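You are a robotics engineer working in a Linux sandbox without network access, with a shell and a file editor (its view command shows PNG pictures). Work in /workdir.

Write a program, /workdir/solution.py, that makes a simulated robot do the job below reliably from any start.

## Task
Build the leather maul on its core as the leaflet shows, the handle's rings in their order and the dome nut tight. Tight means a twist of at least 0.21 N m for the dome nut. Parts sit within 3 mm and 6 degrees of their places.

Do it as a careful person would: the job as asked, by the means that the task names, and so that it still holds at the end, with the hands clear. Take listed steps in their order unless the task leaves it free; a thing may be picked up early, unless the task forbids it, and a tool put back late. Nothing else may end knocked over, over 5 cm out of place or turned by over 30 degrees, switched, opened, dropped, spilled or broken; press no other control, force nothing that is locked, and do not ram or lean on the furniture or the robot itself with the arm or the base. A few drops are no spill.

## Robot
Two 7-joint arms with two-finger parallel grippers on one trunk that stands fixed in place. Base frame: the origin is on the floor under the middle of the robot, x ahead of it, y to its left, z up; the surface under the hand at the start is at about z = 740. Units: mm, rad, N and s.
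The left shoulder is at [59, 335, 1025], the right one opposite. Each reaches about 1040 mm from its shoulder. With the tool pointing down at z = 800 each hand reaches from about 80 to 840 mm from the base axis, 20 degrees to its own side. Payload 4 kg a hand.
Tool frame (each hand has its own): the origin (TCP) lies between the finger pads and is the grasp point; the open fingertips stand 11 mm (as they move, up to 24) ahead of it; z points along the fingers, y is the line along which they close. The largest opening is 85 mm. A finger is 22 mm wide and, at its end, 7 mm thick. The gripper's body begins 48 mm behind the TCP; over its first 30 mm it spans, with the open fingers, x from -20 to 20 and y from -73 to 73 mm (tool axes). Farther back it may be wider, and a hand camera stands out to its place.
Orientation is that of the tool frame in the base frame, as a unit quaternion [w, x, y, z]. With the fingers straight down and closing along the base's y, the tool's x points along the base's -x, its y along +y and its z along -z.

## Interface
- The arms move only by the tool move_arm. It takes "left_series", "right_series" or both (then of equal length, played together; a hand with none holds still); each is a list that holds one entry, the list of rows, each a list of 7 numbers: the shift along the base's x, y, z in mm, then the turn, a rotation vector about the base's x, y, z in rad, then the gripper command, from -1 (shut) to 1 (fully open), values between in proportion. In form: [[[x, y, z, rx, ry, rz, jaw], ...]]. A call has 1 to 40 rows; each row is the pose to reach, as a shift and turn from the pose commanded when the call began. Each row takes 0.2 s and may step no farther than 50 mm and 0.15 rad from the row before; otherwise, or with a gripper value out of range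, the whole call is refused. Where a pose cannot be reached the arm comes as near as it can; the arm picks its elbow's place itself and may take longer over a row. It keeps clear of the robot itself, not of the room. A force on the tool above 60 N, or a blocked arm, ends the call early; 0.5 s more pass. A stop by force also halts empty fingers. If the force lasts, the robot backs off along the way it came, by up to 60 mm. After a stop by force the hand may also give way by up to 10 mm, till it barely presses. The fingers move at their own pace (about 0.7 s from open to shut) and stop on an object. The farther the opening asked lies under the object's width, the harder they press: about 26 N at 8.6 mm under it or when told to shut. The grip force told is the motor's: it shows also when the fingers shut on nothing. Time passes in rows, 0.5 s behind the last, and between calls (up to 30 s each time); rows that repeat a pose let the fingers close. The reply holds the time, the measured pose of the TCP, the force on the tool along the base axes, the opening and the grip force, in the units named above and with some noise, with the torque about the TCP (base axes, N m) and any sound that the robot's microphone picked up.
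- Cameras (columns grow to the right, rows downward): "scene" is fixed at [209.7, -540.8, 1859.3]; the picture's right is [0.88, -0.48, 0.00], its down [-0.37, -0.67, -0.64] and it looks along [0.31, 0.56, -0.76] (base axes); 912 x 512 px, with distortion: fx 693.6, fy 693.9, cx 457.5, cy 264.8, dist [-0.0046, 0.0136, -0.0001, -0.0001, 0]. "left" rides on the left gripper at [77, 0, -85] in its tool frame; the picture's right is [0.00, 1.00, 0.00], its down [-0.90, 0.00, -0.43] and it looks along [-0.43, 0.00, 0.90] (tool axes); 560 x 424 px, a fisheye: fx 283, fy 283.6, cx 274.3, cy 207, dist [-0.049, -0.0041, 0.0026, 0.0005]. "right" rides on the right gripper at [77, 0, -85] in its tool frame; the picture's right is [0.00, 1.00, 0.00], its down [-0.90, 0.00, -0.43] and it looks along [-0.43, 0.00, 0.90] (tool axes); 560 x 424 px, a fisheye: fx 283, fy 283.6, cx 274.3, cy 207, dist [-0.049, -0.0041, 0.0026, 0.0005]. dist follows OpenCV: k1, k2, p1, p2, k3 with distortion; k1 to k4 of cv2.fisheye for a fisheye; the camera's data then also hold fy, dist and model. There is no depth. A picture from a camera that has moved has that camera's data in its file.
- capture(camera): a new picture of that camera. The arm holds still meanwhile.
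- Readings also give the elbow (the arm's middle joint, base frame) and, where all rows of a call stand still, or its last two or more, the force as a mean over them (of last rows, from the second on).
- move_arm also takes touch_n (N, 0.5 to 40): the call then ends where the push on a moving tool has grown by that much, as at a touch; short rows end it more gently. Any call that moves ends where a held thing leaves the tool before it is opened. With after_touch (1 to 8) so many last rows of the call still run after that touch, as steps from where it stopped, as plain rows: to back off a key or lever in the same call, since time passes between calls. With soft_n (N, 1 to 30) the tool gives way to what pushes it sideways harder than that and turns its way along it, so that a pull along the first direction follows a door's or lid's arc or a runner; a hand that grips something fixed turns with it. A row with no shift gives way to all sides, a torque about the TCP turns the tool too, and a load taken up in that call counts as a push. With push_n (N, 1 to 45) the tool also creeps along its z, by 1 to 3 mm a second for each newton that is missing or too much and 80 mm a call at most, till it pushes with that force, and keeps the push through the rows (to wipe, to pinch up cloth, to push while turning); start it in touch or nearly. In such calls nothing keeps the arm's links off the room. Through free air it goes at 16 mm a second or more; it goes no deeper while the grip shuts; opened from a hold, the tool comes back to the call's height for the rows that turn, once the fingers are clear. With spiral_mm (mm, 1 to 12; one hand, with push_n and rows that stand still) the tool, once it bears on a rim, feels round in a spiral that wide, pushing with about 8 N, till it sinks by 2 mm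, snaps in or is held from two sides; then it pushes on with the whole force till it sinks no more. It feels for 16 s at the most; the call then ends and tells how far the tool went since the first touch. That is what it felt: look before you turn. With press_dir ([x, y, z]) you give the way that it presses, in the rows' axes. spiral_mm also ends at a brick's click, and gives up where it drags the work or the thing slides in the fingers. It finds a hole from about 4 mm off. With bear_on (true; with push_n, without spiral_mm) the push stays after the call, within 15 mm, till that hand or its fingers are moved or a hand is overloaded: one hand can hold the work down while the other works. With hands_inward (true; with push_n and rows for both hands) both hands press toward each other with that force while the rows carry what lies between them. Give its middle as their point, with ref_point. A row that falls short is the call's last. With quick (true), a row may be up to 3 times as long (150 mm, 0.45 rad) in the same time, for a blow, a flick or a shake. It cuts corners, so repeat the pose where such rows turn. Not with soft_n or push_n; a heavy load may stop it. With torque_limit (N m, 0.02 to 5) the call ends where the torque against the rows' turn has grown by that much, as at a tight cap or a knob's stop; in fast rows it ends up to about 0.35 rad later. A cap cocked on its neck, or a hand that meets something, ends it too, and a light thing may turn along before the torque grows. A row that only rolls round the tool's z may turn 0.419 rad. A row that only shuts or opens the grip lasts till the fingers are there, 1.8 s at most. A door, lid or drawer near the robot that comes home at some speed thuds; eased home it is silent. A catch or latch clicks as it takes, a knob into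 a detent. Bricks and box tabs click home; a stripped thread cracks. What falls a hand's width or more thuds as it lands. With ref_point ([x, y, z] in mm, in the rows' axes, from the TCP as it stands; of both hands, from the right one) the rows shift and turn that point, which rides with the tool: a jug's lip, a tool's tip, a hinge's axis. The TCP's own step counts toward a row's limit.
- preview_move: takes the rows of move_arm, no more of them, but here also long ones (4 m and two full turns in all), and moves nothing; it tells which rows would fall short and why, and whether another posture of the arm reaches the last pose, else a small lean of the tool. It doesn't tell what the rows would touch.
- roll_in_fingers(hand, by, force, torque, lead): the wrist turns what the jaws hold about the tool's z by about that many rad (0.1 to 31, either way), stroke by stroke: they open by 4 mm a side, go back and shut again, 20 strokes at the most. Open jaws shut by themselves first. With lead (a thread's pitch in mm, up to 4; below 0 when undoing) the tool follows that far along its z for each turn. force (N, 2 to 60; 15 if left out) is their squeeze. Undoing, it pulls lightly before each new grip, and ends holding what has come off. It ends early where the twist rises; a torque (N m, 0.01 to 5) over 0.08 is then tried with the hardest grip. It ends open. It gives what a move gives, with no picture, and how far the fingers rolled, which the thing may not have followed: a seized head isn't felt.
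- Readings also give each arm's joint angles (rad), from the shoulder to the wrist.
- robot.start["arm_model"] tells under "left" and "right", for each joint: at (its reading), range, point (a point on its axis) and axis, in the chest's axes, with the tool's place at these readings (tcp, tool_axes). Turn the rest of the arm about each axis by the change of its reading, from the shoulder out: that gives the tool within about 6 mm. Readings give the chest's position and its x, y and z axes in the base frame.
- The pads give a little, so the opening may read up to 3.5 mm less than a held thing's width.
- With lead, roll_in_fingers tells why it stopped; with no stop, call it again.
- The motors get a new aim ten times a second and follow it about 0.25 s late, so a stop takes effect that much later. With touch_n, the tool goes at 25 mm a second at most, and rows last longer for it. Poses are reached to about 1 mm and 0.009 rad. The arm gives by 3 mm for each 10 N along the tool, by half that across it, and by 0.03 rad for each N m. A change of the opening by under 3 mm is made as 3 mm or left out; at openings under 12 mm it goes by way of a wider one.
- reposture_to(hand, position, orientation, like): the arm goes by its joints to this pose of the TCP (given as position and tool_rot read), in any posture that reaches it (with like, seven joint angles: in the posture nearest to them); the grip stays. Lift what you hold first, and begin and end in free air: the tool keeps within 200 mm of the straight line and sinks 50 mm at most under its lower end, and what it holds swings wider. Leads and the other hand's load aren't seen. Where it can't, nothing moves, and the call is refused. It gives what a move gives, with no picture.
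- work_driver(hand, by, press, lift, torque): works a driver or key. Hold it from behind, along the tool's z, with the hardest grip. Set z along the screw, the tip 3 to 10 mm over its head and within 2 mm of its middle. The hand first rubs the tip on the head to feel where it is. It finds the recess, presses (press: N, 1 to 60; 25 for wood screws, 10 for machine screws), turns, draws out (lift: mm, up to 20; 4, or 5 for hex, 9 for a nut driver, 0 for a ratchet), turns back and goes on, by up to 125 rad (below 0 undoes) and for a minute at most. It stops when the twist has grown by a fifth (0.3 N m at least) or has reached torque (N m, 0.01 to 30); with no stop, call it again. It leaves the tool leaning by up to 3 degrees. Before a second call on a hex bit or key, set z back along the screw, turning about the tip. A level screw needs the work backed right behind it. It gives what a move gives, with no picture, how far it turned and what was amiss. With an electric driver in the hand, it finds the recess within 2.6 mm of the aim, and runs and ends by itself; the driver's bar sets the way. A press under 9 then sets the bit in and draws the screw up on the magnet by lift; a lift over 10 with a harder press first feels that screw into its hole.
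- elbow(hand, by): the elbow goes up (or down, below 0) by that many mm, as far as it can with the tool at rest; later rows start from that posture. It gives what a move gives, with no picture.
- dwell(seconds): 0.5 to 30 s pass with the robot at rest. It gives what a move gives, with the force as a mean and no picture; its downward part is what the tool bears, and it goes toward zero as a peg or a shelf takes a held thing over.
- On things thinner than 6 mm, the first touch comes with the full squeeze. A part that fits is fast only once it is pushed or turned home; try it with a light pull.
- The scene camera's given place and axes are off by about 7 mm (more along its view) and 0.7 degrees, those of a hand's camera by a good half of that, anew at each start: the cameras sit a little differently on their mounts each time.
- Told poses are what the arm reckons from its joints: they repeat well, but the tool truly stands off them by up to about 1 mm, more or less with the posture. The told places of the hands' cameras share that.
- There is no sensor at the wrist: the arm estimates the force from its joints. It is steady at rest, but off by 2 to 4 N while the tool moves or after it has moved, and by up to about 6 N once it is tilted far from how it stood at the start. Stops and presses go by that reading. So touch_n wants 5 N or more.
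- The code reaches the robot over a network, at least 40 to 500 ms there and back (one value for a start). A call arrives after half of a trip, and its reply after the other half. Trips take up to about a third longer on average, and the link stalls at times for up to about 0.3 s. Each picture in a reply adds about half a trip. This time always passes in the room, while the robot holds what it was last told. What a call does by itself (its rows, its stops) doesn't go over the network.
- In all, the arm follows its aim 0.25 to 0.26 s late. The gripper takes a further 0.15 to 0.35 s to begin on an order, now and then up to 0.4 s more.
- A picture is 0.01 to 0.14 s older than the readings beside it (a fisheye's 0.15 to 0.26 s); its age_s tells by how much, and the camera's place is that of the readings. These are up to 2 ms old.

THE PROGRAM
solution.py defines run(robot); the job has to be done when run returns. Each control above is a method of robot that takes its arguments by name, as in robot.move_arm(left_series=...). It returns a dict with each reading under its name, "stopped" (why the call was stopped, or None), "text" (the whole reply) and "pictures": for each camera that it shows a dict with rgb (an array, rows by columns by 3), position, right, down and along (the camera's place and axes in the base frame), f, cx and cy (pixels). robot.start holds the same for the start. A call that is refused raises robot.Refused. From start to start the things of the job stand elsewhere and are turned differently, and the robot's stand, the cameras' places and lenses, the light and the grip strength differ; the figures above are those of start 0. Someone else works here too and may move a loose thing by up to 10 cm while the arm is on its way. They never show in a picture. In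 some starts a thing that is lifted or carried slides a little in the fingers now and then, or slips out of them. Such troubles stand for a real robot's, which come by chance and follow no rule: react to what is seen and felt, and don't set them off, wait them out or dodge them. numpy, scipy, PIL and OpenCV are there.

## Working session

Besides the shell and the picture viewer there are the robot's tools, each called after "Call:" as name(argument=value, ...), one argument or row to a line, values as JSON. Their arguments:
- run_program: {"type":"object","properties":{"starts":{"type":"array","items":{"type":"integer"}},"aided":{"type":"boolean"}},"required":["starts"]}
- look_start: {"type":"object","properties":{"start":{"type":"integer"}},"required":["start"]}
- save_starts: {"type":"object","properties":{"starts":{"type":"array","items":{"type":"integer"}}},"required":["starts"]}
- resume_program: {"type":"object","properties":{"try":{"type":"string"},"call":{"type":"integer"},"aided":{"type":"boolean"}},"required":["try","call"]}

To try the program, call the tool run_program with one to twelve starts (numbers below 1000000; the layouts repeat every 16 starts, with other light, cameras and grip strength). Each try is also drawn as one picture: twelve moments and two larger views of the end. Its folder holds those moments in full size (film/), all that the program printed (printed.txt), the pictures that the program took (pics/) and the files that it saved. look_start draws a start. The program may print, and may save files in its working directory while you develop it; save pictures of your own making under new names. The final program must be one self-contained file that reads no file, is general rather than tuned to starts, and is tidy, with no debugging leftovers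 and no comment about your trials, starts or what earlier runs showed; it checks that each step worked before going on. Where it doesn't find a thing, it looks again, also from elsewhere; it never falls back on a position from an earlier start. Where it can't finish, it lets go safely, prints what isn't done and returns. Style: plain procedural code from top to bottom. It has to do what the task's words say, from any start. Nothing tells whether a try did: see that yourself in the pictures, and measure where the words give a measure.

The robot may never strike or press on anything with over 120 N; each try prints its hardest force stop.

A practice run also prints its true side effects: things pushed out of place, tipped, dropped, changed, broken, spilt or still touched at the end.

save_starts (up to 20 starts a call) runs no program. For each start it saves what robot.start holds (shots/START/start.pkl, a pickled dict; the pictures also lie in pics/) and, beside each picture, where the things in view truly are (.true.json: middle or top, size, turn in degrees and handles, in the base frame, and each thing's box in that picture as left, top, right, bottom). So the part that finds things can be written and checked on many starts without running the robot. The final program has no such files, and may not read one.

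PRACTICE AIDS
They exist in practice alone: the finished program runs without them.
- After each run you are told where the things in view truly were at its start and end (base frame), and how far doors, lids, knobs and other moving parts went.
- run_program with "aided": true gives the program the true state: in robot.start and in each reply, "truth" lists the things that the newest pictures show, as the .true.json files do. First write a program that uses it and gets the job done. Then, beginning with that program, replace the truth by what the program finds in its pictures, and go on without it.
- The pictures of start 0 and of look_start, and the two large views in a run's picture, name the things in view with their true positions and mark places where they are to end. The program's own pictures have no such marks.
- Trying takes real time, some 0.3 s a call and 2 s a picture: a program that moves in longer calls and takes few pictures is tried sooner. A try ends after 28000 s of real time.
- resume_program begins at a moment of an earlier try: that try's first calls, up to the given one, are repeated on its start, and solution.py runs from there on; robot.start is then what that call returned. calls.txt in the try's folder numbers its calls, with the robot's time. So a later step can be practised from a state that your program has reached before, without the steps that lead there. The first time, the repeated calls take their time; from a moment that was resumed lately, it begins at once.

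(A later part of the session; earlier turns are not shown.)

```bash
cd /workdir && cat mk.sh && wc -l src/*.py && cat src/a_head.py src/b_camera.py src/c_arm.py
```

```text
cd /workdir; cat src/a_head.py src/b_camera.py src/c_arm.py src/d_see.py src/e_plan.py src/f_work.py src/g_nut.py > solution.py
[ "$1" = final ] || cat src/z_dev.py >> solution.py
python -m py_compile solution.py
   52 src/a_head.py
   96 src/b_camera.py
  341 src/c_arm.py
  200 src/d_see.py
   53 src/e_plan.py
  314 src/f_work.py
    8 src/g_nut.py
   46 src/survey_dev.py
   37 src/z_dev.py
 1147 total
"""Build the stacked leather maul on its core.

One hand does the work.  It leans so that its camera looks straight down and the core passes
between the gripper's body and the camera; so every part is led down the core to its place.
Units: mm, degrees for headings and leans, N.  A pose is (x, y, z, heading, lean): the heading
is the side of the hand's camera, and the fingers lean toward it.
"""
from types import SimpleNamespace as Record

import cv2
import numpy as np
from scipy.optimize import least_squares
from scipy.spatial.transform import Rotation

# The parts (radius, height) and the leaflet's order.
SIZE = {"head": (27.0, 64.0), "guard": (21.0, 8.0), "black": (13.0, 12.0), "red": (14.5, 12.0),
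        "beige": (16.0, 12.0), "brown": (17.5, 12.0), "pommel": (18.0, 12.0), "nut": (14.5, 22.0)}
ORDER = ["head", "guard", "black", "red", "beige", "brown", "brown", "beige", "red", "black",
         "pommel", "nut"]
HOLE_RADIUS = 5.2

# The core; heights are over the bench top.
FLANGE_RADIUS, FLANGE_HEIGHT = 24.0, 34.0
TIP_RADIUS, TIP_HEIGHT, THREAD_LENGTH = 4.2, 226.5, 12.0

# The workplace, from the core: "back" runs away from the bench's front edge, "left" to the wall.
BENCH_TOP = 740.0
MAT_SIZE, MAT_MIDDLE = (360.0, 444.0), -40.0
FRONT_EDGE, WALL = -250.0, 320.0

LEAN = 24.0
UP = np.array([0.0, 0.0, 1.0])


class Trouble(Exception):
    """The job cannot go on."""

ELBOW_LEAN = -30.0
GRIP_HEIGHT = {"head": 43.0}
HOVER = 70.0
WRIST_TO_TCP = 310.0
ELBOW_FOLD, WRIST_STRAIGHT = 2.12, 0.12
CAMERA = np.array([77.0, 0.0, -85.0])

# How the parts look beside the mat, as logarithms: green, red over green, green over blue.
TINTS = [("head", (0.8, 0.15, 0.18)), ("guard", (0.45, 0.35, 0.95)), ("guard", (1.0, 0.1, 0.5)),
         ("black", (-0.7, 0.17, 0.13)), ("red", (-0.5, 1.0, 0.16)), ("beige", (0.45, 0.32, 0.49)),
         ("brown", (-0.3, 0.55, 0.46)), ("pommel", (0.65, 0.13, 0.1)), ("nut", (0.15, 0.41, 1.04))]
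RIM_HEIGHT = {kind: height for kind, (_, height) in SIZE.items()} | {"nut": 15.0}
STATIONS = np.array([(-120, 110, 400), (-120, -110, 400), (60, -110, 390), (60, 110, 390)], float)
OTHER_LEANS = [0.0, 12.0, -10.0, 24.0, 36.0, 48.0, -20.0]
BRACKET_CLEAR = 117.0


# ---------------------------------------------------------------- cameras

def make_view(picture, mount=np.zeros(6), hidden=None):
    """A picture with its camera's pose, corrected by the mount's shift and turn.

    `hidden` marks the pixels that the hand itself takes up."""
    axes = np.array([picture["right"], picture["down"], picture["along"]], float).T
    return Record(picture=picture, hidden=hidden,
                  position=picture["position"] + axes @ mount[:3],
                  axes=axes @ Rotation.from_rotvec(mount[3:]).as_matrix())


def project(view, points):
    """Pixels of points given in the base frame."""
    lens, k = view.picture, view.picture["dist"]
    x, y, z = np.moveaxis((points - view.position) @ view.axes, -1, 0)
    across = np.hypot(x, y) + 1e-9
    if lens["model"] == "fisheye":
        angle = np.arctan2(across, z)
        out = angle * np.polyval([k[3], k[2], k[1], k[0], 1.0], angle ** 2)
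    else:
        slope = across / np.maximum(z, 1e-3)
        out = slope * np.polyval([k[4], k[1], k[0], 1.0], slope ** 2)
    return np.stack([lens["f"] * out * x / across + lens["cx"],
                     lens["fy"] * out * y / across + lens["cy"]], -1)


def colours_at(view, points):
    """Colours at a grid of points, and which of the points the picture covers."""
    pixels = np.clip(project(view, points), -1e4, 1e4).astype(np.float32)
    u, v = pixels[..., 0], pixels[..., 1]
    image = view.picture["rgb"]
    rows, columns = image.shape[:2]
    seen = (u > 2) & (u < columns - 3) & (v > 2) & (v < rows - 3)
    if view.picture["model"] == "fisheye":
        seen &= np.hypot(u - view.picture["cx"], v - view.picture["cy"]) < 0.95 * view.picture["f"]
    if view.hidden is not None:
        seen &= cv2.remap(view.hidden, u, v, cv2.INTER_NEAREST) == 0
    return np.maximum(cv2.remap(np.float32(image), u, v, cv2.INTER_CUBIC), 0), seen


def flat_grid(middle, heading, half_sizes, step, height):
    """Level grid of points; its first index runs along the heading, its second to the left."""
    ahead, left = (np.arange(-half, half + step / 2, step) for half in half_sizes)
    c, s = np.cos(np.radians(heading)), np.sin(np.radians(heading))
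    ahead, left = np.meshgrid(ahead, left, indexing="ij")
    return np.stack([middle[0] + c * ahead - s * left, middle[1] + s * ahead + c * left,
                     np.full(ahead.shape, float(height))], -1)


def direction(heading):
    return np.array([np.cos(np.radians(heading)), np.sin(np.radians(heading)), 0.0])


# ---------------------------------------------------------------- the workplace

def blueness(rgb):
    rgb = np.maximum(rgb, 0)
    return np.log((rgb[..., 2] + 5) / (rgb[..., 0] + 5))


def wood_blueness(view):
    """The blueness that the bench's wood has under this camera's colour cast."""
    rgb = cv2.blur(np.float32(view.picture["rgb"]), (5, 5))[::4, ::4].reshape(-1, 3)
    low, middle = np.percentile(blueness(rgb[(rgb.mean(1) > 50) & (rgb.max(1) < 250)]), [5, 50])
    return max(low, middle - 0.45)


def find_mat(views, middle, reach, headings, step):
    """The blue mat's middle and heading, and the share of it that the views show."""
    ground = flat_grid(middle, 0, (reach + 320, reach + 320), step, BENCH_TOP)
    votes = np.zeros(ground.shape[:2], np.float32)
    for view in views:
        rgb, seen = colours_at(view, ground)
        blue = blueness(cv2.blur(rgb, (3, 3))) - wood_blueness(view)
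        votes += seen * ((blue > 0.6) * 1.0 - (blue < 0.3))
    votes = np.clip(votes, -1, 1)
    inner = tuple(int(size / step / 2) * 2 + 1 for size in MAT_SIZE[::-1])
    outer = tuple(size + 2 * int(28 / step) for size in inner)
    best = None
    for heading in headings:
        grid = flat_grid(middle, heading, (reach + 320, reach + 320), step, BENCH_TOP)
        index = ((grid - ground[0, 0]) / step).astype(np.float32)
        turned = cv2.remap(votes, index[..., 1], index[..., 0], cv2.INTER_LINEAR)
        inside = cv2.boxFilter(turned, -1, inner, normalize=False, borderType=cv2.BORDER_CONSTANT)
        around = cv2.boxFilter(turned, -1, outer, normalize=False, borderType=cv2.BORDER_CONSTANT)
        score = 2 * inside - around
        at = np.unravel_index(score.argmax(), score.shape)
        if best is None or score[at] > best[0]:
            best = (score[at], grid[at], heading, inside[at] / np.prod(inner))
    _, place, heading, share = best
    if direction(heading) @ place < 0:
        heading += 180
    return place, (heading + 180) % 360 - 180, share


# ---------------------------------------------------------------- the arm and the hand

def tool_axes(heading, lean):
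    """The tool's axes as columns; works on arrays of headings and leans."""
    heading, lean = np.broadcast_arrays(np.radians(heading), np.radians(lean))
    c, s = np.cos(heading), np.sin(heading)
    x = np.stack([np.cos(lean) * c, np.cos(lean) * s, np.sin(lean)], -1)
    y = np.stack([s, -c, 0 * c], -1)
    return np.stack([x, y, np.cross(x, y)], -1)


def fingertip_reach(gap):
    """How far the fingertips stand ahead of the TCP at this opening."""
    return np.sqrt(57.15 ** 2 - (gap / 2 - 4.9) ** 2) - 32.0


def hand_spheres(gap):
    """Spheres (x, y, z, radius in the tool frame) that cover the hand."""
    tip, pad = fingertip_reach(gap), gap / 2
    spheres = []
    for side in (-1, 1):
        spheres += [(x, side * (pad + 3.5), tip - 3.5, 4) for x in (-8, -4, 0, 4, 8)]
        spheres += [(x, side * (pad + 6.5), tip - z, 7) for x in (-5, 5) for z in (12, 21, 30, 39)]
        low, high = np.array([pad + 21, tip - 50]), np.array([58 + gap / 17, -64])
        for y, z in (low, (low + high) / 2, high, (pad + 4, -32), (30, -62)):
            spheres += [(x, side * y, z, 12) for x in (-9, 9)]
    spheres += [(0, 0, -66, 20), (0, 0, -88, 24), (-43, 0, -96, 21), (-43, 0, -112, 21),
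                (52, 0, -116, 10), (82, 0, -101, 25)]
    spheres += [(0, 0, z, 44) for z in (-122, -150, -180, -210, -240, -270)]
    spheres += [(64, y, -158, 22) for y in (-28, 0, 28)]
    return np.array(spheres, float)


def make_arm(start, hand):
    """The arm's kinematic model in the base frame, with the pose and opening it is told to hold."""
    model = start["arm_model"][hand]
    chest, chest_axes = np.array(start["chest position"]), np.array(start["chest axes"]).T
    axes = np.array(model["axis"]) @ chest_axes.T
    arm = Record(hand=hand, at=np.array(model["at"]), limits=np.array(model["range"]),
                 points=np.array(model["point"]) @ chest_axes.T + chest,
                 axes=axes / np.linalg.norm(axes, axis=1, keepdims=True),
                 tcp=chest_axes @ model["tcp"] + chest,
                 tool=chest_axes @ np.array(model["tool_axes"]).T, gap=85.0, load=np.zeros((0, 4)))
    take_reading(arm, start)
    # Headings are counted so that the last joint is in the middle of its range when the
    # hand's camera faces away from the shoulder.
    roll = np.degrees(arm.axes[6, 2] * arm.at[6])
    arm.pose = np.array([*arm.position, outward(arm, arm.position) + roll, 0.0])
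    adopt_reading(arm)
    return arm


def outward(arm, point):
    """The heading from the arm's shoulder to a point."""
    return np.degrees(np.arctan2(point[1] - arm.points[0, 1], point[0] - arm.points[0, 0]))


def take_reading(arm, reply):
    w, x, y, z = reply[arm.hand + "_tool_rot"]
    arm.position = np.array(reply[arm.hand + "_position"])
    arm.rotation = Rotation.from_quat([x, y, z, w]).as_matrix()
    arm.joints = np.array(reply[arm.hand + "_joint angles"])
    arm.opening = reply[arm.hand + "_finger_gap"]


def adopt_reading(arm):
    """Take the measured pose for the commanded one."""
    heading = np.degrees(np.arctan2(arm.rotation[0, 1], -arm.rotation[1, 1]))
    heading += 360 * round((arm.pose[3] - heading) / 360)
    lean = np.degrees(np.arctan2(arm.rotation[2, 0], -arm.rotation[2, 2]))
    arm.pose = np.array([*arm.position, heading, lean])
    arm.told_rotation = arm.rotation


def forward(arm, joints):
    """TCP, tool axes, joint points and joint axes for rows of joint angles."""
    turn = np.tile(np.eye(3), (len(joints), 1, 1))
    shift = np.zeros((len(joints), 3))
    points, axes = [], []
    for point, axis, change in zip(arm.points, arm.axes, (joints - arm.at).T):
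        points.append(turn @ point + shift)
        axes.append(turn @ axis)
        turn = turn @ Rotation.from_rotvec(change[:, None] * axis).as_matrix()
        shift = points[-1] - turn @ point
    return turn @ arm.tcp + shift, turn @ arm.tool, np.stack(points, 1), np.stack(axes, 1)


def follow(arm, joints, poses, swivel=0.0):
    """Joint angles after a short step to the poses, by least joint motion, and the miss in mm.

    A swivel (rad) also swings the elbow round the line from shoulder to wrist."""
    wanted = tool_axes(poses[:, 3], poses[:, 4])
    for attempt in range(4):
        tcp, tool, points, axes = forward(arm, joints)
        twist = Rotation.from_matrix(wanted @ tool.transpose(0, 2, 1)).as_rotvec()
        miss = np.hstack([(poses[:, :3] - tcp) / 300, twist])
        if attempt == 3:
            return joints, 300 * np.linalg.norm(miss, axis=1)
        rates = np.concatenate([np.cross(axes, poses[:, None, :3] - points) / 300, axes], 2)
        square = rates.transpose(0, 2, 1) @ rates + 1e-3 * np.eye(6)
        change = (rates @ np.linalg.solve(square, miss[..., None]))[..., 0]
        if swivel and attempt == 0:
            idle = np.linalg.svd(rates)[0][:, :, 6]
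            change += swivel * idle * np.sign(idle[:, :1] * arm.axes[0, 2])
        joints = joints + np.clip(change, -0.4, 0.4)


def arm_spheres(arm, joints, gap):
    """Centres and radii of spheres that cover the arm and its hand, for rows of joint angles."""
    tcp, tool, points, _ = forward(arm, joints)
    hand = np.vstack([hand_spheres(gap), arm.load])
    shoulder, elbow, wrist = points[:, 1], points[:, 3], points[:, 5]
    links = [shoulder + (elbow - shoulder) * t for t in (0.4, 0.7, 1.0)]
    links += [elbow + (wrist - elbow) * t for t in (0.25, 0.5, 0.75, 1.0)]
    centres = np.concatenate([tcp[:, None] + hand[:, :3] @ tool.transpose(0, 2, 1),
                              np.stack(links, 1)], 1)
    return centres, np.r_[hand[:, 3], 70, 75, 80, 70, 60, 60, 60]


# ---------------------------------------------------------------- keeping clear

def on_bench(job, points):
    """Back, left and up from the foot of the core."""
    offset = points - [job.core[0], job.core[1], job.top]
    return offset @ direction(job.heading), offset @ direction(job.heading + 90), offset[..., 2]


def bench_point(job, back, left, up=0.0):
    foot = np.array([job.core[0], job.core[1], job.top])
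    return foot + back * direction(job.heading) + left * direction(job.heading + 90) + up * UP


def behind_leaflet(job, back, left):
    foot, slant = job.leaflet
    return (back - foot) * np.cos(np.radians(slant)) + left * np.sin(np.radians(slant))


def outside(*distances):
    """Distance from the body that lies where all these signed distances are negative."""
    distances = np.stack(np.broadcast_arrays(*distances))
    return np.linalg.norm(np.maximum(distances, 0), axis=0) + np.minimum(distances.max(0), 0)


def clearance(job, centres, radii, spare=None):
    """The least room round the spheres (last axis), leaving the part `spare` out of account."""
    back, left, up = on_bench(job, centres)
    behind = behind_leaflet(job, back, left)
    fixed = [WALL - 8 - left,
             outside(0.5 * up - 0.866 * behind, up - 270, -left - 270) - 5,
             outside(0.5 * up - 0.866 * (back - 135), up - 270, left + 270) - 5,
             outside(up - 26, left + 275),
             outside(abs(back) - 41, abs(left) - 51, up - 12),
             outside(abs(back - 15) - 46, abs(left) - 31, up - FLANGE_HEIGHT),
             np.where(radii > 10, outside(up, FRONT_EDGE - back), 1e3)]
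    axis = np.hypot(back, left)
    fixed.append(outside(axis - 5, up - TIP_HEIGHT))
    height = FLANGE_HEIGHT
    for kind in job.built:
        height += SIZE[kind][1]
        fixed.append(outside(axis - SIZE[kind][0], up - height))
    for part in job.parts:
        if part is not spare:
            apart = np.linalg.norm(centres[..., :2] - part.place[:2], axis=-1)
            fixed.append(outside(apart - SIZE[part.kind][0], up - SIZE[part.kind][1]))
    for centre, radius in zip(*job.idle_arm):
        fixed.append(np.linalg.norm(centres - centre, axis=-1) - radius - 20)
    return (np.min(fixed, axis=0) - radii).min(-1)


def rehearse(job, arm, pose, joints, routes, gap, spare=None):
    """Play routes (route, waypoint, pose) on the model, from a pose and its joint angles.

    Gives for each route the least clearance, the least margin to a joint's end (rad; negative
    where the arm would fall short) and the last joint angles."""
    joints = np.broadcast_to(joints, (len(routes), 7))
    last = np.broadcast_to(pose, (len(routes), 5))
    room, margin = np.full(len(routes), 1e3), np.full(len(routes), 1e3)
    for goal in routes.transpose(1, 0, 2):
        count = int(np.ceil((abs(goal - last) / [25, 25, 25, 10, 8]).max())) + 1
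        for t in np.linspace(0, 1, count + 1)[1:]:
            joints, miss = follow(arm, joints, last + (goal - last) * t)
            to_end = np.minimum(joints - arm.limits[:, 0], arm.limits[:, 1] - joints).min(1)
            awkward = np.minimum(ELBOW_FOLD - joints[:, 3], abs(joints[:, 5]) - WRIST_STRAIGHT)
            margin = np.minimum(margin, np.where(miss < 2, np.minimum(to_end, awkward), -1))
            room = np.minimum(room, clearance(job, *arm_spheres(arm, joints, gap), spare))
        last = goal
    return room, margin, joints


# ---------------------------------------------------------------- moving

def send(job, arm, rows, **options):
    reply = job.robot.move_arm(**{arm.hand + "_series": [np.asarray(rows, float).tolist()]}, **options)
    take_reading(arm, reply)
    return reply


def jaw(gap):
    return float(np.clip(gap / 42.6 - 1, -1, 1))


def move(job, pose, gap=None, step=40.0, hold=1, arm=None, **options):
    """Go straight to a pose, by `step` mm a row at most.  Gives the reason for a stop, or None."""
    arm = arm or job.arm
    arm.gap = arm.gap if gap is None else gap
    pose = np.array(pose, float)
    while True:
        way = pose - arm.pose
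        count = int(np.ceil(max(np.linalg.norm(way[:3]) / step, np.hypot(*way[3:]) / 7, 1)))
        shares = np.minimum(np.arange(1, count + hold + 1) / count, 1)[:40]
        poses = arm.pose + shares[:, None] * way
        wanted = tool_axes(poses[:, 3], poses[:, 4])
        turns = Rotation.from_matrix(wanted @ arm.told_rotation.T).as_rotvec()
        rows = np.c_[poses[:, :3] - arm.pose[:3], turns, np.full(len(poses), jaw(arm.gap))]
        stopped = send(job, arm, rows, **options)["stopped"]
        if stopped and "row's line" in stopped:
            share = (arm.position - arm.pose[:3]) @ way[:3] / max(way[:3] @ way[:3], 1e-6)
            arm.pose = arm.pose + np.clip(share, 0, 1) * way
        else:
            arm.pose = poses[-1]
        arm.told_rotation = tool_axes(*arm.pose[3:])
        twist = Rotation.from_matrix(arm.rotation @ arm.told_rotation.T).magnitude()
        astray = np.linalg.norm(arm.position - arm.pose[:3]) > 1.2 or twist > 0.01
        if astray or (stopped and "measured one" in stopped):
            adopt_reading(arm)
        if stopped or shares[-1] == 1:
            return stopped


def raised(pose, by):
    return np.array(pose, float) + [0, 0, by, 0, 0]


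def find_route(job, goal, then=None, gap=None, spare=None):
    """The shortest clear route (up, across, down) to a pose, or None.

    With `then`, the arm must also be able to go on straight from there to that pose."""
    arm = job.arm
    lifts = (0, 70, 150, 240)
    routes = np.array([[raised(arm.pose, up), raised(goal, down), goal]
                       for up in lifts for down in lifts])
    gap = arm.gap if gap is None else gap
    room_now = clearance(job, *arm_spheres(arm, arm.joints[None], gap))[0]
    room, margin, joints = rehearse(job, arm, arm.pose, arm.joints, routes, gap)
    good = (room > min(10, room_now - 2)) & (margin > 0.03)
    if then is not None and good.any():
        onward = np.tile(then, (len(routes), 1, 1))
        tight, margin, _ = rehearse(job, arm, goal, joints, onward, gap, spare)
        good &= (tight > 2) & (margin > 0.03)
    length = np.linalg.norm(np.diff(routes[..., :3], axis=1, prepend=np.tile(
        arm.pose[:3], (len(routes), 1, 1))), axis=2).sum(1)
    cost = length - 12 * np.minimum(room, 30)
    return routes[np.where(good, cost, np.inf).argmin()] if good.any() else None


def travel(job, route):
    """Follow a route through free air."""
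    for pose in route:
        if abs(pose - job.arm.pose).max() > 0.01:
            stopped = move(job, pose)
            if stopped or np.linalg.norm(job.arm.position - pose[:3]) > 10:
                raise Trouble(f"the arm did not get through ({stopped or 'out of reach'})")


def elbow_lean(arm, joints):
    """How far (mm) the elbow stands to the left of the upright plane through shoulder and wrist."""
    points = forward(arm, joints[None])[2][0]
    return (points[3] - points[1]) @ direction(outward(arm, points[5]) + 90)


def upright_posture(arm, pose):
    """Joint angles for a pose, with the elbow up and a little away from the wall."""
    way, hand_sign = outward(arm, pose), arm.axes[0, 2]
    joints = np.array([[hand_sign * np.radians(way), 0.5, 0, 1.3, 0, 1.3,
                        hand_sign * np.radians(pose[3] - way)]])
    for _ in range(3):
        joints = follow(arm, joints, pose[None])[0]
    for _ in range(40):
        tries = [joints] + [follow(arm, joints, pose[None], swivel)[0] for swivel in (-0.04, 0.04)]
        best = np.argmin([abs(elbow_lean(arm, tried[0]) - ELBOW_LEAN) for tried in tries])
        if best == 0:
            break
        joints = tries[best]
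    return joints[0]


def take_upright_posture(job, poses):
    """Go by the joints to the upright posture at whichever of these poses is safest to get to."""
    arm, choices = job.arm, []
    for pose in poses:
        joints = upright_posture(arm, pose)
        room = clearance(job, *arm_spheres(arm, np.linspace(arm.joints, joints, 21), arm.gap))
        if room.min() > min(room[0] - 3, 10) and (abs(joints) < arm.limits[:, 1] - 0.05).all():
            choices.append((-np.minimum(room, 40).mean(), len(choices), pose, joints))
    for _, _, pose, joints in sorted(choices):
        x, y, z, w = Rotation.from_matrix(tool_axes(*pose[3:])).as_quat().tolist()
        try:
            reply = job.robot.reposture_to(hand=arm.hand, position=pose[:3].tolist(),
                                           orientation=[w, x, y, z], like=joints.tolist())
        except job.robot.Refused:
            continue
        take_reading(arm, reply)
        arm.pose = pose
        adopt_reading(arm)
        return


def tend_elbow(job, leeway=30):
    """Bring the elbow back up if it has strayed."""
    if abs(elbow_lean(job.arm, job.arm.joints) - ELBOW_LEAN) > leeway:
        take_upright_posture(job, [job.arm.pose, raised(job.arm.pose, 50)])


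def unwind(job):
    """From any starting posture, get the hand over the bench's front with its camera outward."""
    arm = job.arm
    for share in (0.3, 1.0):
        poses = []
        for back in (-80, -20):
            for left in (0, 50, 100):
                point = bench_point(job, back, left, 370)
                heading = arm.pose[3] + share * (outward(arm, point) - arm.pose[3])
                poses.append(np.array([*point, heading, 0.0]))
        take_upright_posture(job, poses)


def park(job, arm):
    """Draw the idle arm back to where it is farthest from the work."""
    shoulder, now = arm.points[0], outward(arm, arm.position)
    poses = [[*(shoulder + 340 * direction(way))[:2], 1150, arm.pose[3] + way - now, 0]
             for way in np.arange(-60, 61, 10)]
    room, margin, _ = rehearse(job, arm, arm.pose, arm.joints, np.array(poses)[:, None], arm.gap)
    other = job.arm.points[0]
    lane = np.linspace(other, bench_point(job, -100, -200), 8)[:, :2]
    apart = np.linalg.norm(np.array(poses)[:, None, :2] - lane, axis=2).min(1)
    best = np.argmax(np.minimum(apart, 450) + np.minimum(room, 60) * 10 - 1e4 * (margin < 0.01))
    move(job, poses[best], arm=arm)
    centres, radii = arm_spheres(arm, arm.joints[None], arm.gap)
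    job.idle_arm = (centres[0, radii > 20], radii[radii > 20])
```

```bash
cd /workdir && cat src/d_see.py src/e_plan.py
```

```text
# ---------------------------------------------------------------- seeing round things

def hand_shadow(view, position, rotation, gap):
    """The pixels that the fingers and the gripper's body cover."""
    hidden = np.zeros(view.picture["rgb"].shape[:2], np.uint8)
    for *centre, radius in hand_spheres(gap):
        if centre[2] > -70:
            point = position + rotation @ centre
            size = view.picture["f"] * np.arcsin(radius / np.linalg.norm(point - view.position))
            cv2.circle(hidden, np.int32(project(view, point)).tolist(), int(size), 1, -1)
    return hidden


def circle_scores(view, grid, step, radii):
    """For each radius and grid point, how well the edges round the point run along that circle."""
    rgb, seen = colours_at(view, grid)
    logs = cv2.GaussianBlur(np.log(rgb + 20), (0, 0), 0.8)
    d0, d1 = np.gradient(logs, axis=(0, 1))
    weight = seen / ((d0 ** 2 + d1 ** 2).sum(-1) + 0.035 ** 2)
    even = np.float32((d0 ** 2 - d1 ** 2).sum(-1) * weight)
    odd = np.float32((2 * d0 * d1).sum(-1) * weight)
    scores = []
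    for radius in radii:
        half = int(radius / step) + 3
        a, b = np.mgrid[-half:half + 1, -half:half + 1]
        band = np.exp(-(np.hypot(a, b) - radius / step) ** 2 / 1.5)
        band, angle = band / band.sum(), 2 * np.arctan2(b, a)
        scores.append(cv2.filter2D(even, -1, band * np.cos(angle))
                      + cv2.filter2D(odd, -1, band * np.sin(angle)))
    return np.array(scores)


def fit_circle(view, centre, radius, span=2.5):
    """Fit a level circle to the edge near a guess.  Gives centre, radius and the share that fits."""
    centre = np.array(centre, float)
    angles = np.radians(np.arange(0, 360, 5))
    spokes = np.stack([np.cos(angles), np.sin(angles), 0 * angles], -1)
    terms = np.c_[spokes[:, :2], np.ones(len(spokes))]
    pixel = np.linalg.norm(centre - view.position) / view.picture["f"]
    for reach in (span, 1.5 * pixel + 0.5, 1.2 * pixel + 0.3):
        offsets = np.linspace(-reach, reach, 31)
        points = centre + spokes[:, None] * (radius + offsets)[:, None]
        (inner, seen), (outer, _) = (colours_at(view, points + spokes[:, None] * side * pixel)
                                     for side in (-0.7, 0.7))
        contrast = np.linalg.norm(np.sqrt(outer + 10) - np.sqrt(inner + 10), axis=-1)
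        contrast = cv2.blur(np.vstack([contrast[-1:], contrast, contrast[:1]]), (3, 3))[1:-1]
        peak = contrast.argmax(1)
        valid = seen.all(1) & (peak > 0) & (peak < len(offsets) - 1) & (contrast.max(1) > 0.25)
        if valid.sum() < 15:
            return centre, radius, 0.0
        weights = valid * 1.0
        for _ in range(8):
            change = np.linalg.lstsq(terms * weights[:, None], offsets[peak] * weights, rcond=None)[0]
            errors = (offsets[peak] - terms @ change) / pixel
            weights = valid / np.sqrt(1 + (errors / 0.3) ** 2)
        centre[:2] += change[:2]
        radius += change[2]
    return centre, radius, np.mean(valid & (abs(errors) < 0.5))


def band_colour(view, centre, inner, outer):
    """The median colour between two radii."""
    angles = np.radians(np.arange(0, 360, 10))
    spokes = np.stack([np.cos(angles), np.sin(angles), 0 * angles], -1)
    rgb, seen = colours_at(view, centre + spokes[:, None] * np.linspace(inner, outer, 5)[:, None])
    return np.median(rgb[seen] if seen.any() else rgb[:, 0], axis=0)


def peaks(score, floor, apart):
    """Indices of the local maxima above a floor."""
    highest = cv2.dilate(score, np.ones((2 * apart + 1,) * 2, np.uint8))
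    return zip(*np.nonzero((score == highest) & (score > floor)))


def mismatch(job, view, centre, radius):
    """For each kind of part, how badly a circle's size and colour agree with it."""
    logs = np.log((band_colour(view, centre, 7, radius - 2) + 3) / (job.mat_colour + 3))
    tint = np.array([logs[1], logs[0] - logs[1], logs[1] - logs[2]])
    costs = {}
    for kind, typical in TINTS:
        errors = np.r_[(tint - typical) / [0.3, 0.09, 0.11], (radius - 0.3 - SIZE[kind][0]) / 0.9]
        costs[kind] = min(errors @ errors, costs.get(kind, np.inf))
    return costs


def in_plain_sight(job, view, point):
    """Whether a point over the bench is hidden by neither the hand, the core nor a leaflet."""
    back, left, _ = on_bench(job, point)
    if not (FRONT_EDGE < back and -300 < left < WALL and behind_leaflet(job, back, left) < 0):
        return False
    back, left, up = on_bench(job, np.linspace(point, view.position, 120))
    beside = np.hypot(back, left)
    return (beside[0] > 42 and not ((beside < 12) & (up < TIP_HEIGHT + 5)).any()
            and colours_at(view, point[None, None])[1].all())


def spot_parts(job, view, middle, reach):
    """The parts that one picture shows standing on the bench within reach of a point."""
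    step = (view.position[2] - job.top) / 320
    spots = []
    for height, radii in ((11.0, (13, 14.5, 16, 17.75, 21)), (64.0, (27,))):
        grid = flat_grid(middle, job.heading, (reach + 30, reach + 30), step, job.top + height)
        scores = circle_scores(view, grid, step, radii)
        for at in peaks(scores.max(0), 0.55, int(12 / step)):
            down = view.position - grid[at]
            if np.hypot(*down[:2]) > down[2] or not in_plain_sight(job, view, grid[at]):
                continue
            centre, radius, fit = fit_circle(view, grid[at], radii[scores[:, at[0], at[1]].argmax()])
            kind, cost = min(mismatch(job, view, centre, radius).items(), key=lambda item: item[1])
            if kind == "head" and find_disc(view, centre, HOLE_RADIUS, 2)[1] < 0.6:
                continue
            if cost < 16 and fit > 0.3 and (kind == "head") == (height > 30):
                centre = view.position + (centre - view.position) * (
                    (job.top + RIM_HEIGHT[kind] - view.position[2]) / (centre[2] - view.position[2]))
                weight = fit * (down[2] / (down @ down) * 400) ** 2
                spots.append(Record(kind=kind, place=centre, fit=fit, weight=weight, view=view))
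    return spots


def gather(spots):
    """Join the sightings of several pictures into parts, the best seen first."""
    groups = []
    for spot in sorted(spots, key=lambda spot: -spot.weight):
        near = [group for group in groups if np.linalg.norm((group[0].place - spot.place)[:2]) < 20]
        if near:
            near[0].append(spot)
        else:
            groups.append([spot])
    parts = []
    for group in groups:
        kind = max(SIZE, key=lambda kind: sum(spot.weight for spot in group if spot.kind == kind))
        group = [spot for spot in group if spot.kind == kind]
        weights = [spot.weight for spot in group]
        place = np.average([spot.place for spot in group], axis=0, weights=weights)
        parts.append(Record(kind=kind, place=place, weight=sum(weights), spots=group))
    return sorted(parts, key=lambda part: -part.weight)


def find_leaflet(job, views):
    """Where the leaflet's foot stands behind the core, and how it is turned."""
    best = (-np.inf, 0, 0)
    for slant in np.arange(-20, 20.1, 2):
        grid = flat_grid(bench_point(job, 245, 0), job.heading + slant, (110, 120), 2, job.top)
        paper, count = 0, 0
        for view in views:
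            rgb, seen = colours_at(view, grid)
            bluer = blueness(rgb) - blueness(job.mat_colour)
            paper = paper + (seen * (bluer > -0.48) * (bluer < -0.1)).sum(1)
            count = count + seen.sum(1)
        rise = np.correlate(paper / np.maximum(count, 30), [-1] * 8 + [2] * 4, "valid")
        at = rise.argmax()
        best = max(best, (rise[at], 245 + (2 * at + 15 - 110) / np.cos(np.radians(slant)), slant))
    return best[1:] if best[0] > 3 else job.leaflet


def find_disc(view, guess, radius, reach):
    """The middle of a level disc near a guess, and the share of its edge that fits."""
    step = np.linalg.norm(guess - view.position) / view.picture["f"] * 0.8
    margin = int(radius / step) + 4
    grid = flat_grid(guess, 0, (reach + margin * step,) * 2, step, guess[2])
    inside = np.s_[margin:-margin, margin:-margin]
    score = circle_scores(view, grid, step, [radius])[0][inside]
    at = np.unravel_index(score.argmax(), score.shape)
    centre, found, fit = fit_circle(view, grid[inside][at], radius, span=2 * step)
    return centre, fit * (abs(found - radius) < 2 * step)


def fit_mount(job, views):
    """Find the hand camera's true seat, the bench's height and the core from the first survey."""
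    marks = [part.spots for part in gather([spot for view in views for spot in
                                            spot_parts(job, view, bench_point(job, 0, 0), 290)])
             if part.kind not in ("nut", "head", "black")]
    flange = []
    for view in views:
        centre, fit = find_disc(view, bench_point(job, 0, 0, FLANGE_HEIGHT), FLANGE_RADIUS, 25)
        flange.append(Record(place=centre, fit=fit, view=view))
    marks = [[spot for spot in spots if spot.fit > 0.6] for spots in [flange] + marks]
    if len(marks[0]) < 2:
        raise Trouble("the core is not to be seen")
    marks = [spots for spots in marks if len(spots) > 1]
    first = np.array([spots[0].place for spots in marks])
    sightings = []
    for view in views:
        seen = [(n, project(view, spot.place)) for n, spots in enumerate(marks) for spot in spots
                if spot.view is view]
        if seen:
            sightings.append((view.picture, [n for n, _ in seen], np.array([at for _, at in seen])))

    def misses(unknowns):
        mount, rise = unknowns[:6], unknowns[6]
        points = first + np.c_[unknowns[7:].reshape(-1, 2), np.full(len(first), rise)]
        pixels = [(project(make_view(picture, mount), points[which]) - at).ravel() / 0.3
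                  for picture, which, at in sightings]
        return np.concatenate(pixels + [mount[:3] / 5, mount[3:] / 0.008, [rise / 0.3]])

    found = least_squares(misses, np.zeros(7 + 2 * len(first)), loss="cauchy", f_scale=2,
                          x_scale="jac").x
    job.mount, job.top, job.core = found[:6], job.top + found[6], first[0, :2] + found[7:9]


# ---------------------------------------------------------------- planning a grasp

def grasp_pose(job, kind, place, heading, lean):
    """The pose in which the pads close on the widest place of a part that stands on the bench."""
    behind = np.interp(lean, [0, LEAN, 50], [11, 5, 3])
    corner = np.array([*place[:2], job.top + GRIP_HEIGHT.get(kind, 1.5)]) - behind * direction(heading)
    tcp = corner - tool_axes(heading, lean) @ [-11, 0, fingertip_reach(2 * SIZE[kind][0])]
    return np.array([*tcp, heading, lean])


def open_gap(kind):
    return 2 * SIZE[kind][0] + 16


def hand_room(job, poses, gap, spare=None):
    """The least room round the hand on the last stretch down to each of the poses."""
    hand = hand_spheres(gap)
    centres = poses[:, None, :3] + hand[:, :3] @ tool_axes(poses[:, 3], poses[:, 4]).transpose(0, 2, 1)
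    return np.min([clearance(job, centres + up * UP, hand[:, 3], spare)
                   for up in np.linspace(0, HOVER, 7)], axis=0)


def plan_grasp(job, part, leans):
    """A grasp pose with one of these leans and the route to the hover over it, or None."""
    way, gap = outward(job.arm, part.place), open_gap(part.kind)
    for lean in leans:
        turns = np.arange(-160, 161, 10)
        poses = np.array([grasp_pose(job, part.kind, part.place, way + turn, lean) for turn in turns])
        room = hand_room(job, poses, gap, part)
        wrists = poses[:, :3] - WRIST_TO_TCP * tool_axes(poses[:, 3], lean)[..., 2]
        span = np.linalg.norm(wrists - job.arm.points[1], axis=1)
        stretch = np.maximum(abs(span - 560) - 100, 0)
        merit = np.minimum(room, 14) - abs(turns - 20) / 20 - stretch / 8
        for index in np.argsort(-merit):
            if room[index] > 2 and 365 < span[index] < 735:
                route = find_route(job, raised(poses[index], HOVER), poses[index], gap, part)
                if route is not None:
                    return poses[index], route
    return None


def go_and_look(job, point, height, turns=(20, 50, -10, 80, -40, 110, -70), lean=LEAN):
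    """Bring the camera over a point, with the first of these turns that can be had."""
    for turn in turns:
        heading = outward(job.arm, point) + turn
        camera = np.array([*point[:2], job.top + height])
        route = find_route(job, np.array([*camera - tool_axes(heading, lean) @ CAMERA, heading, lean]))
        if route is not None:
            travel(job, route)
            return True
    return False
```

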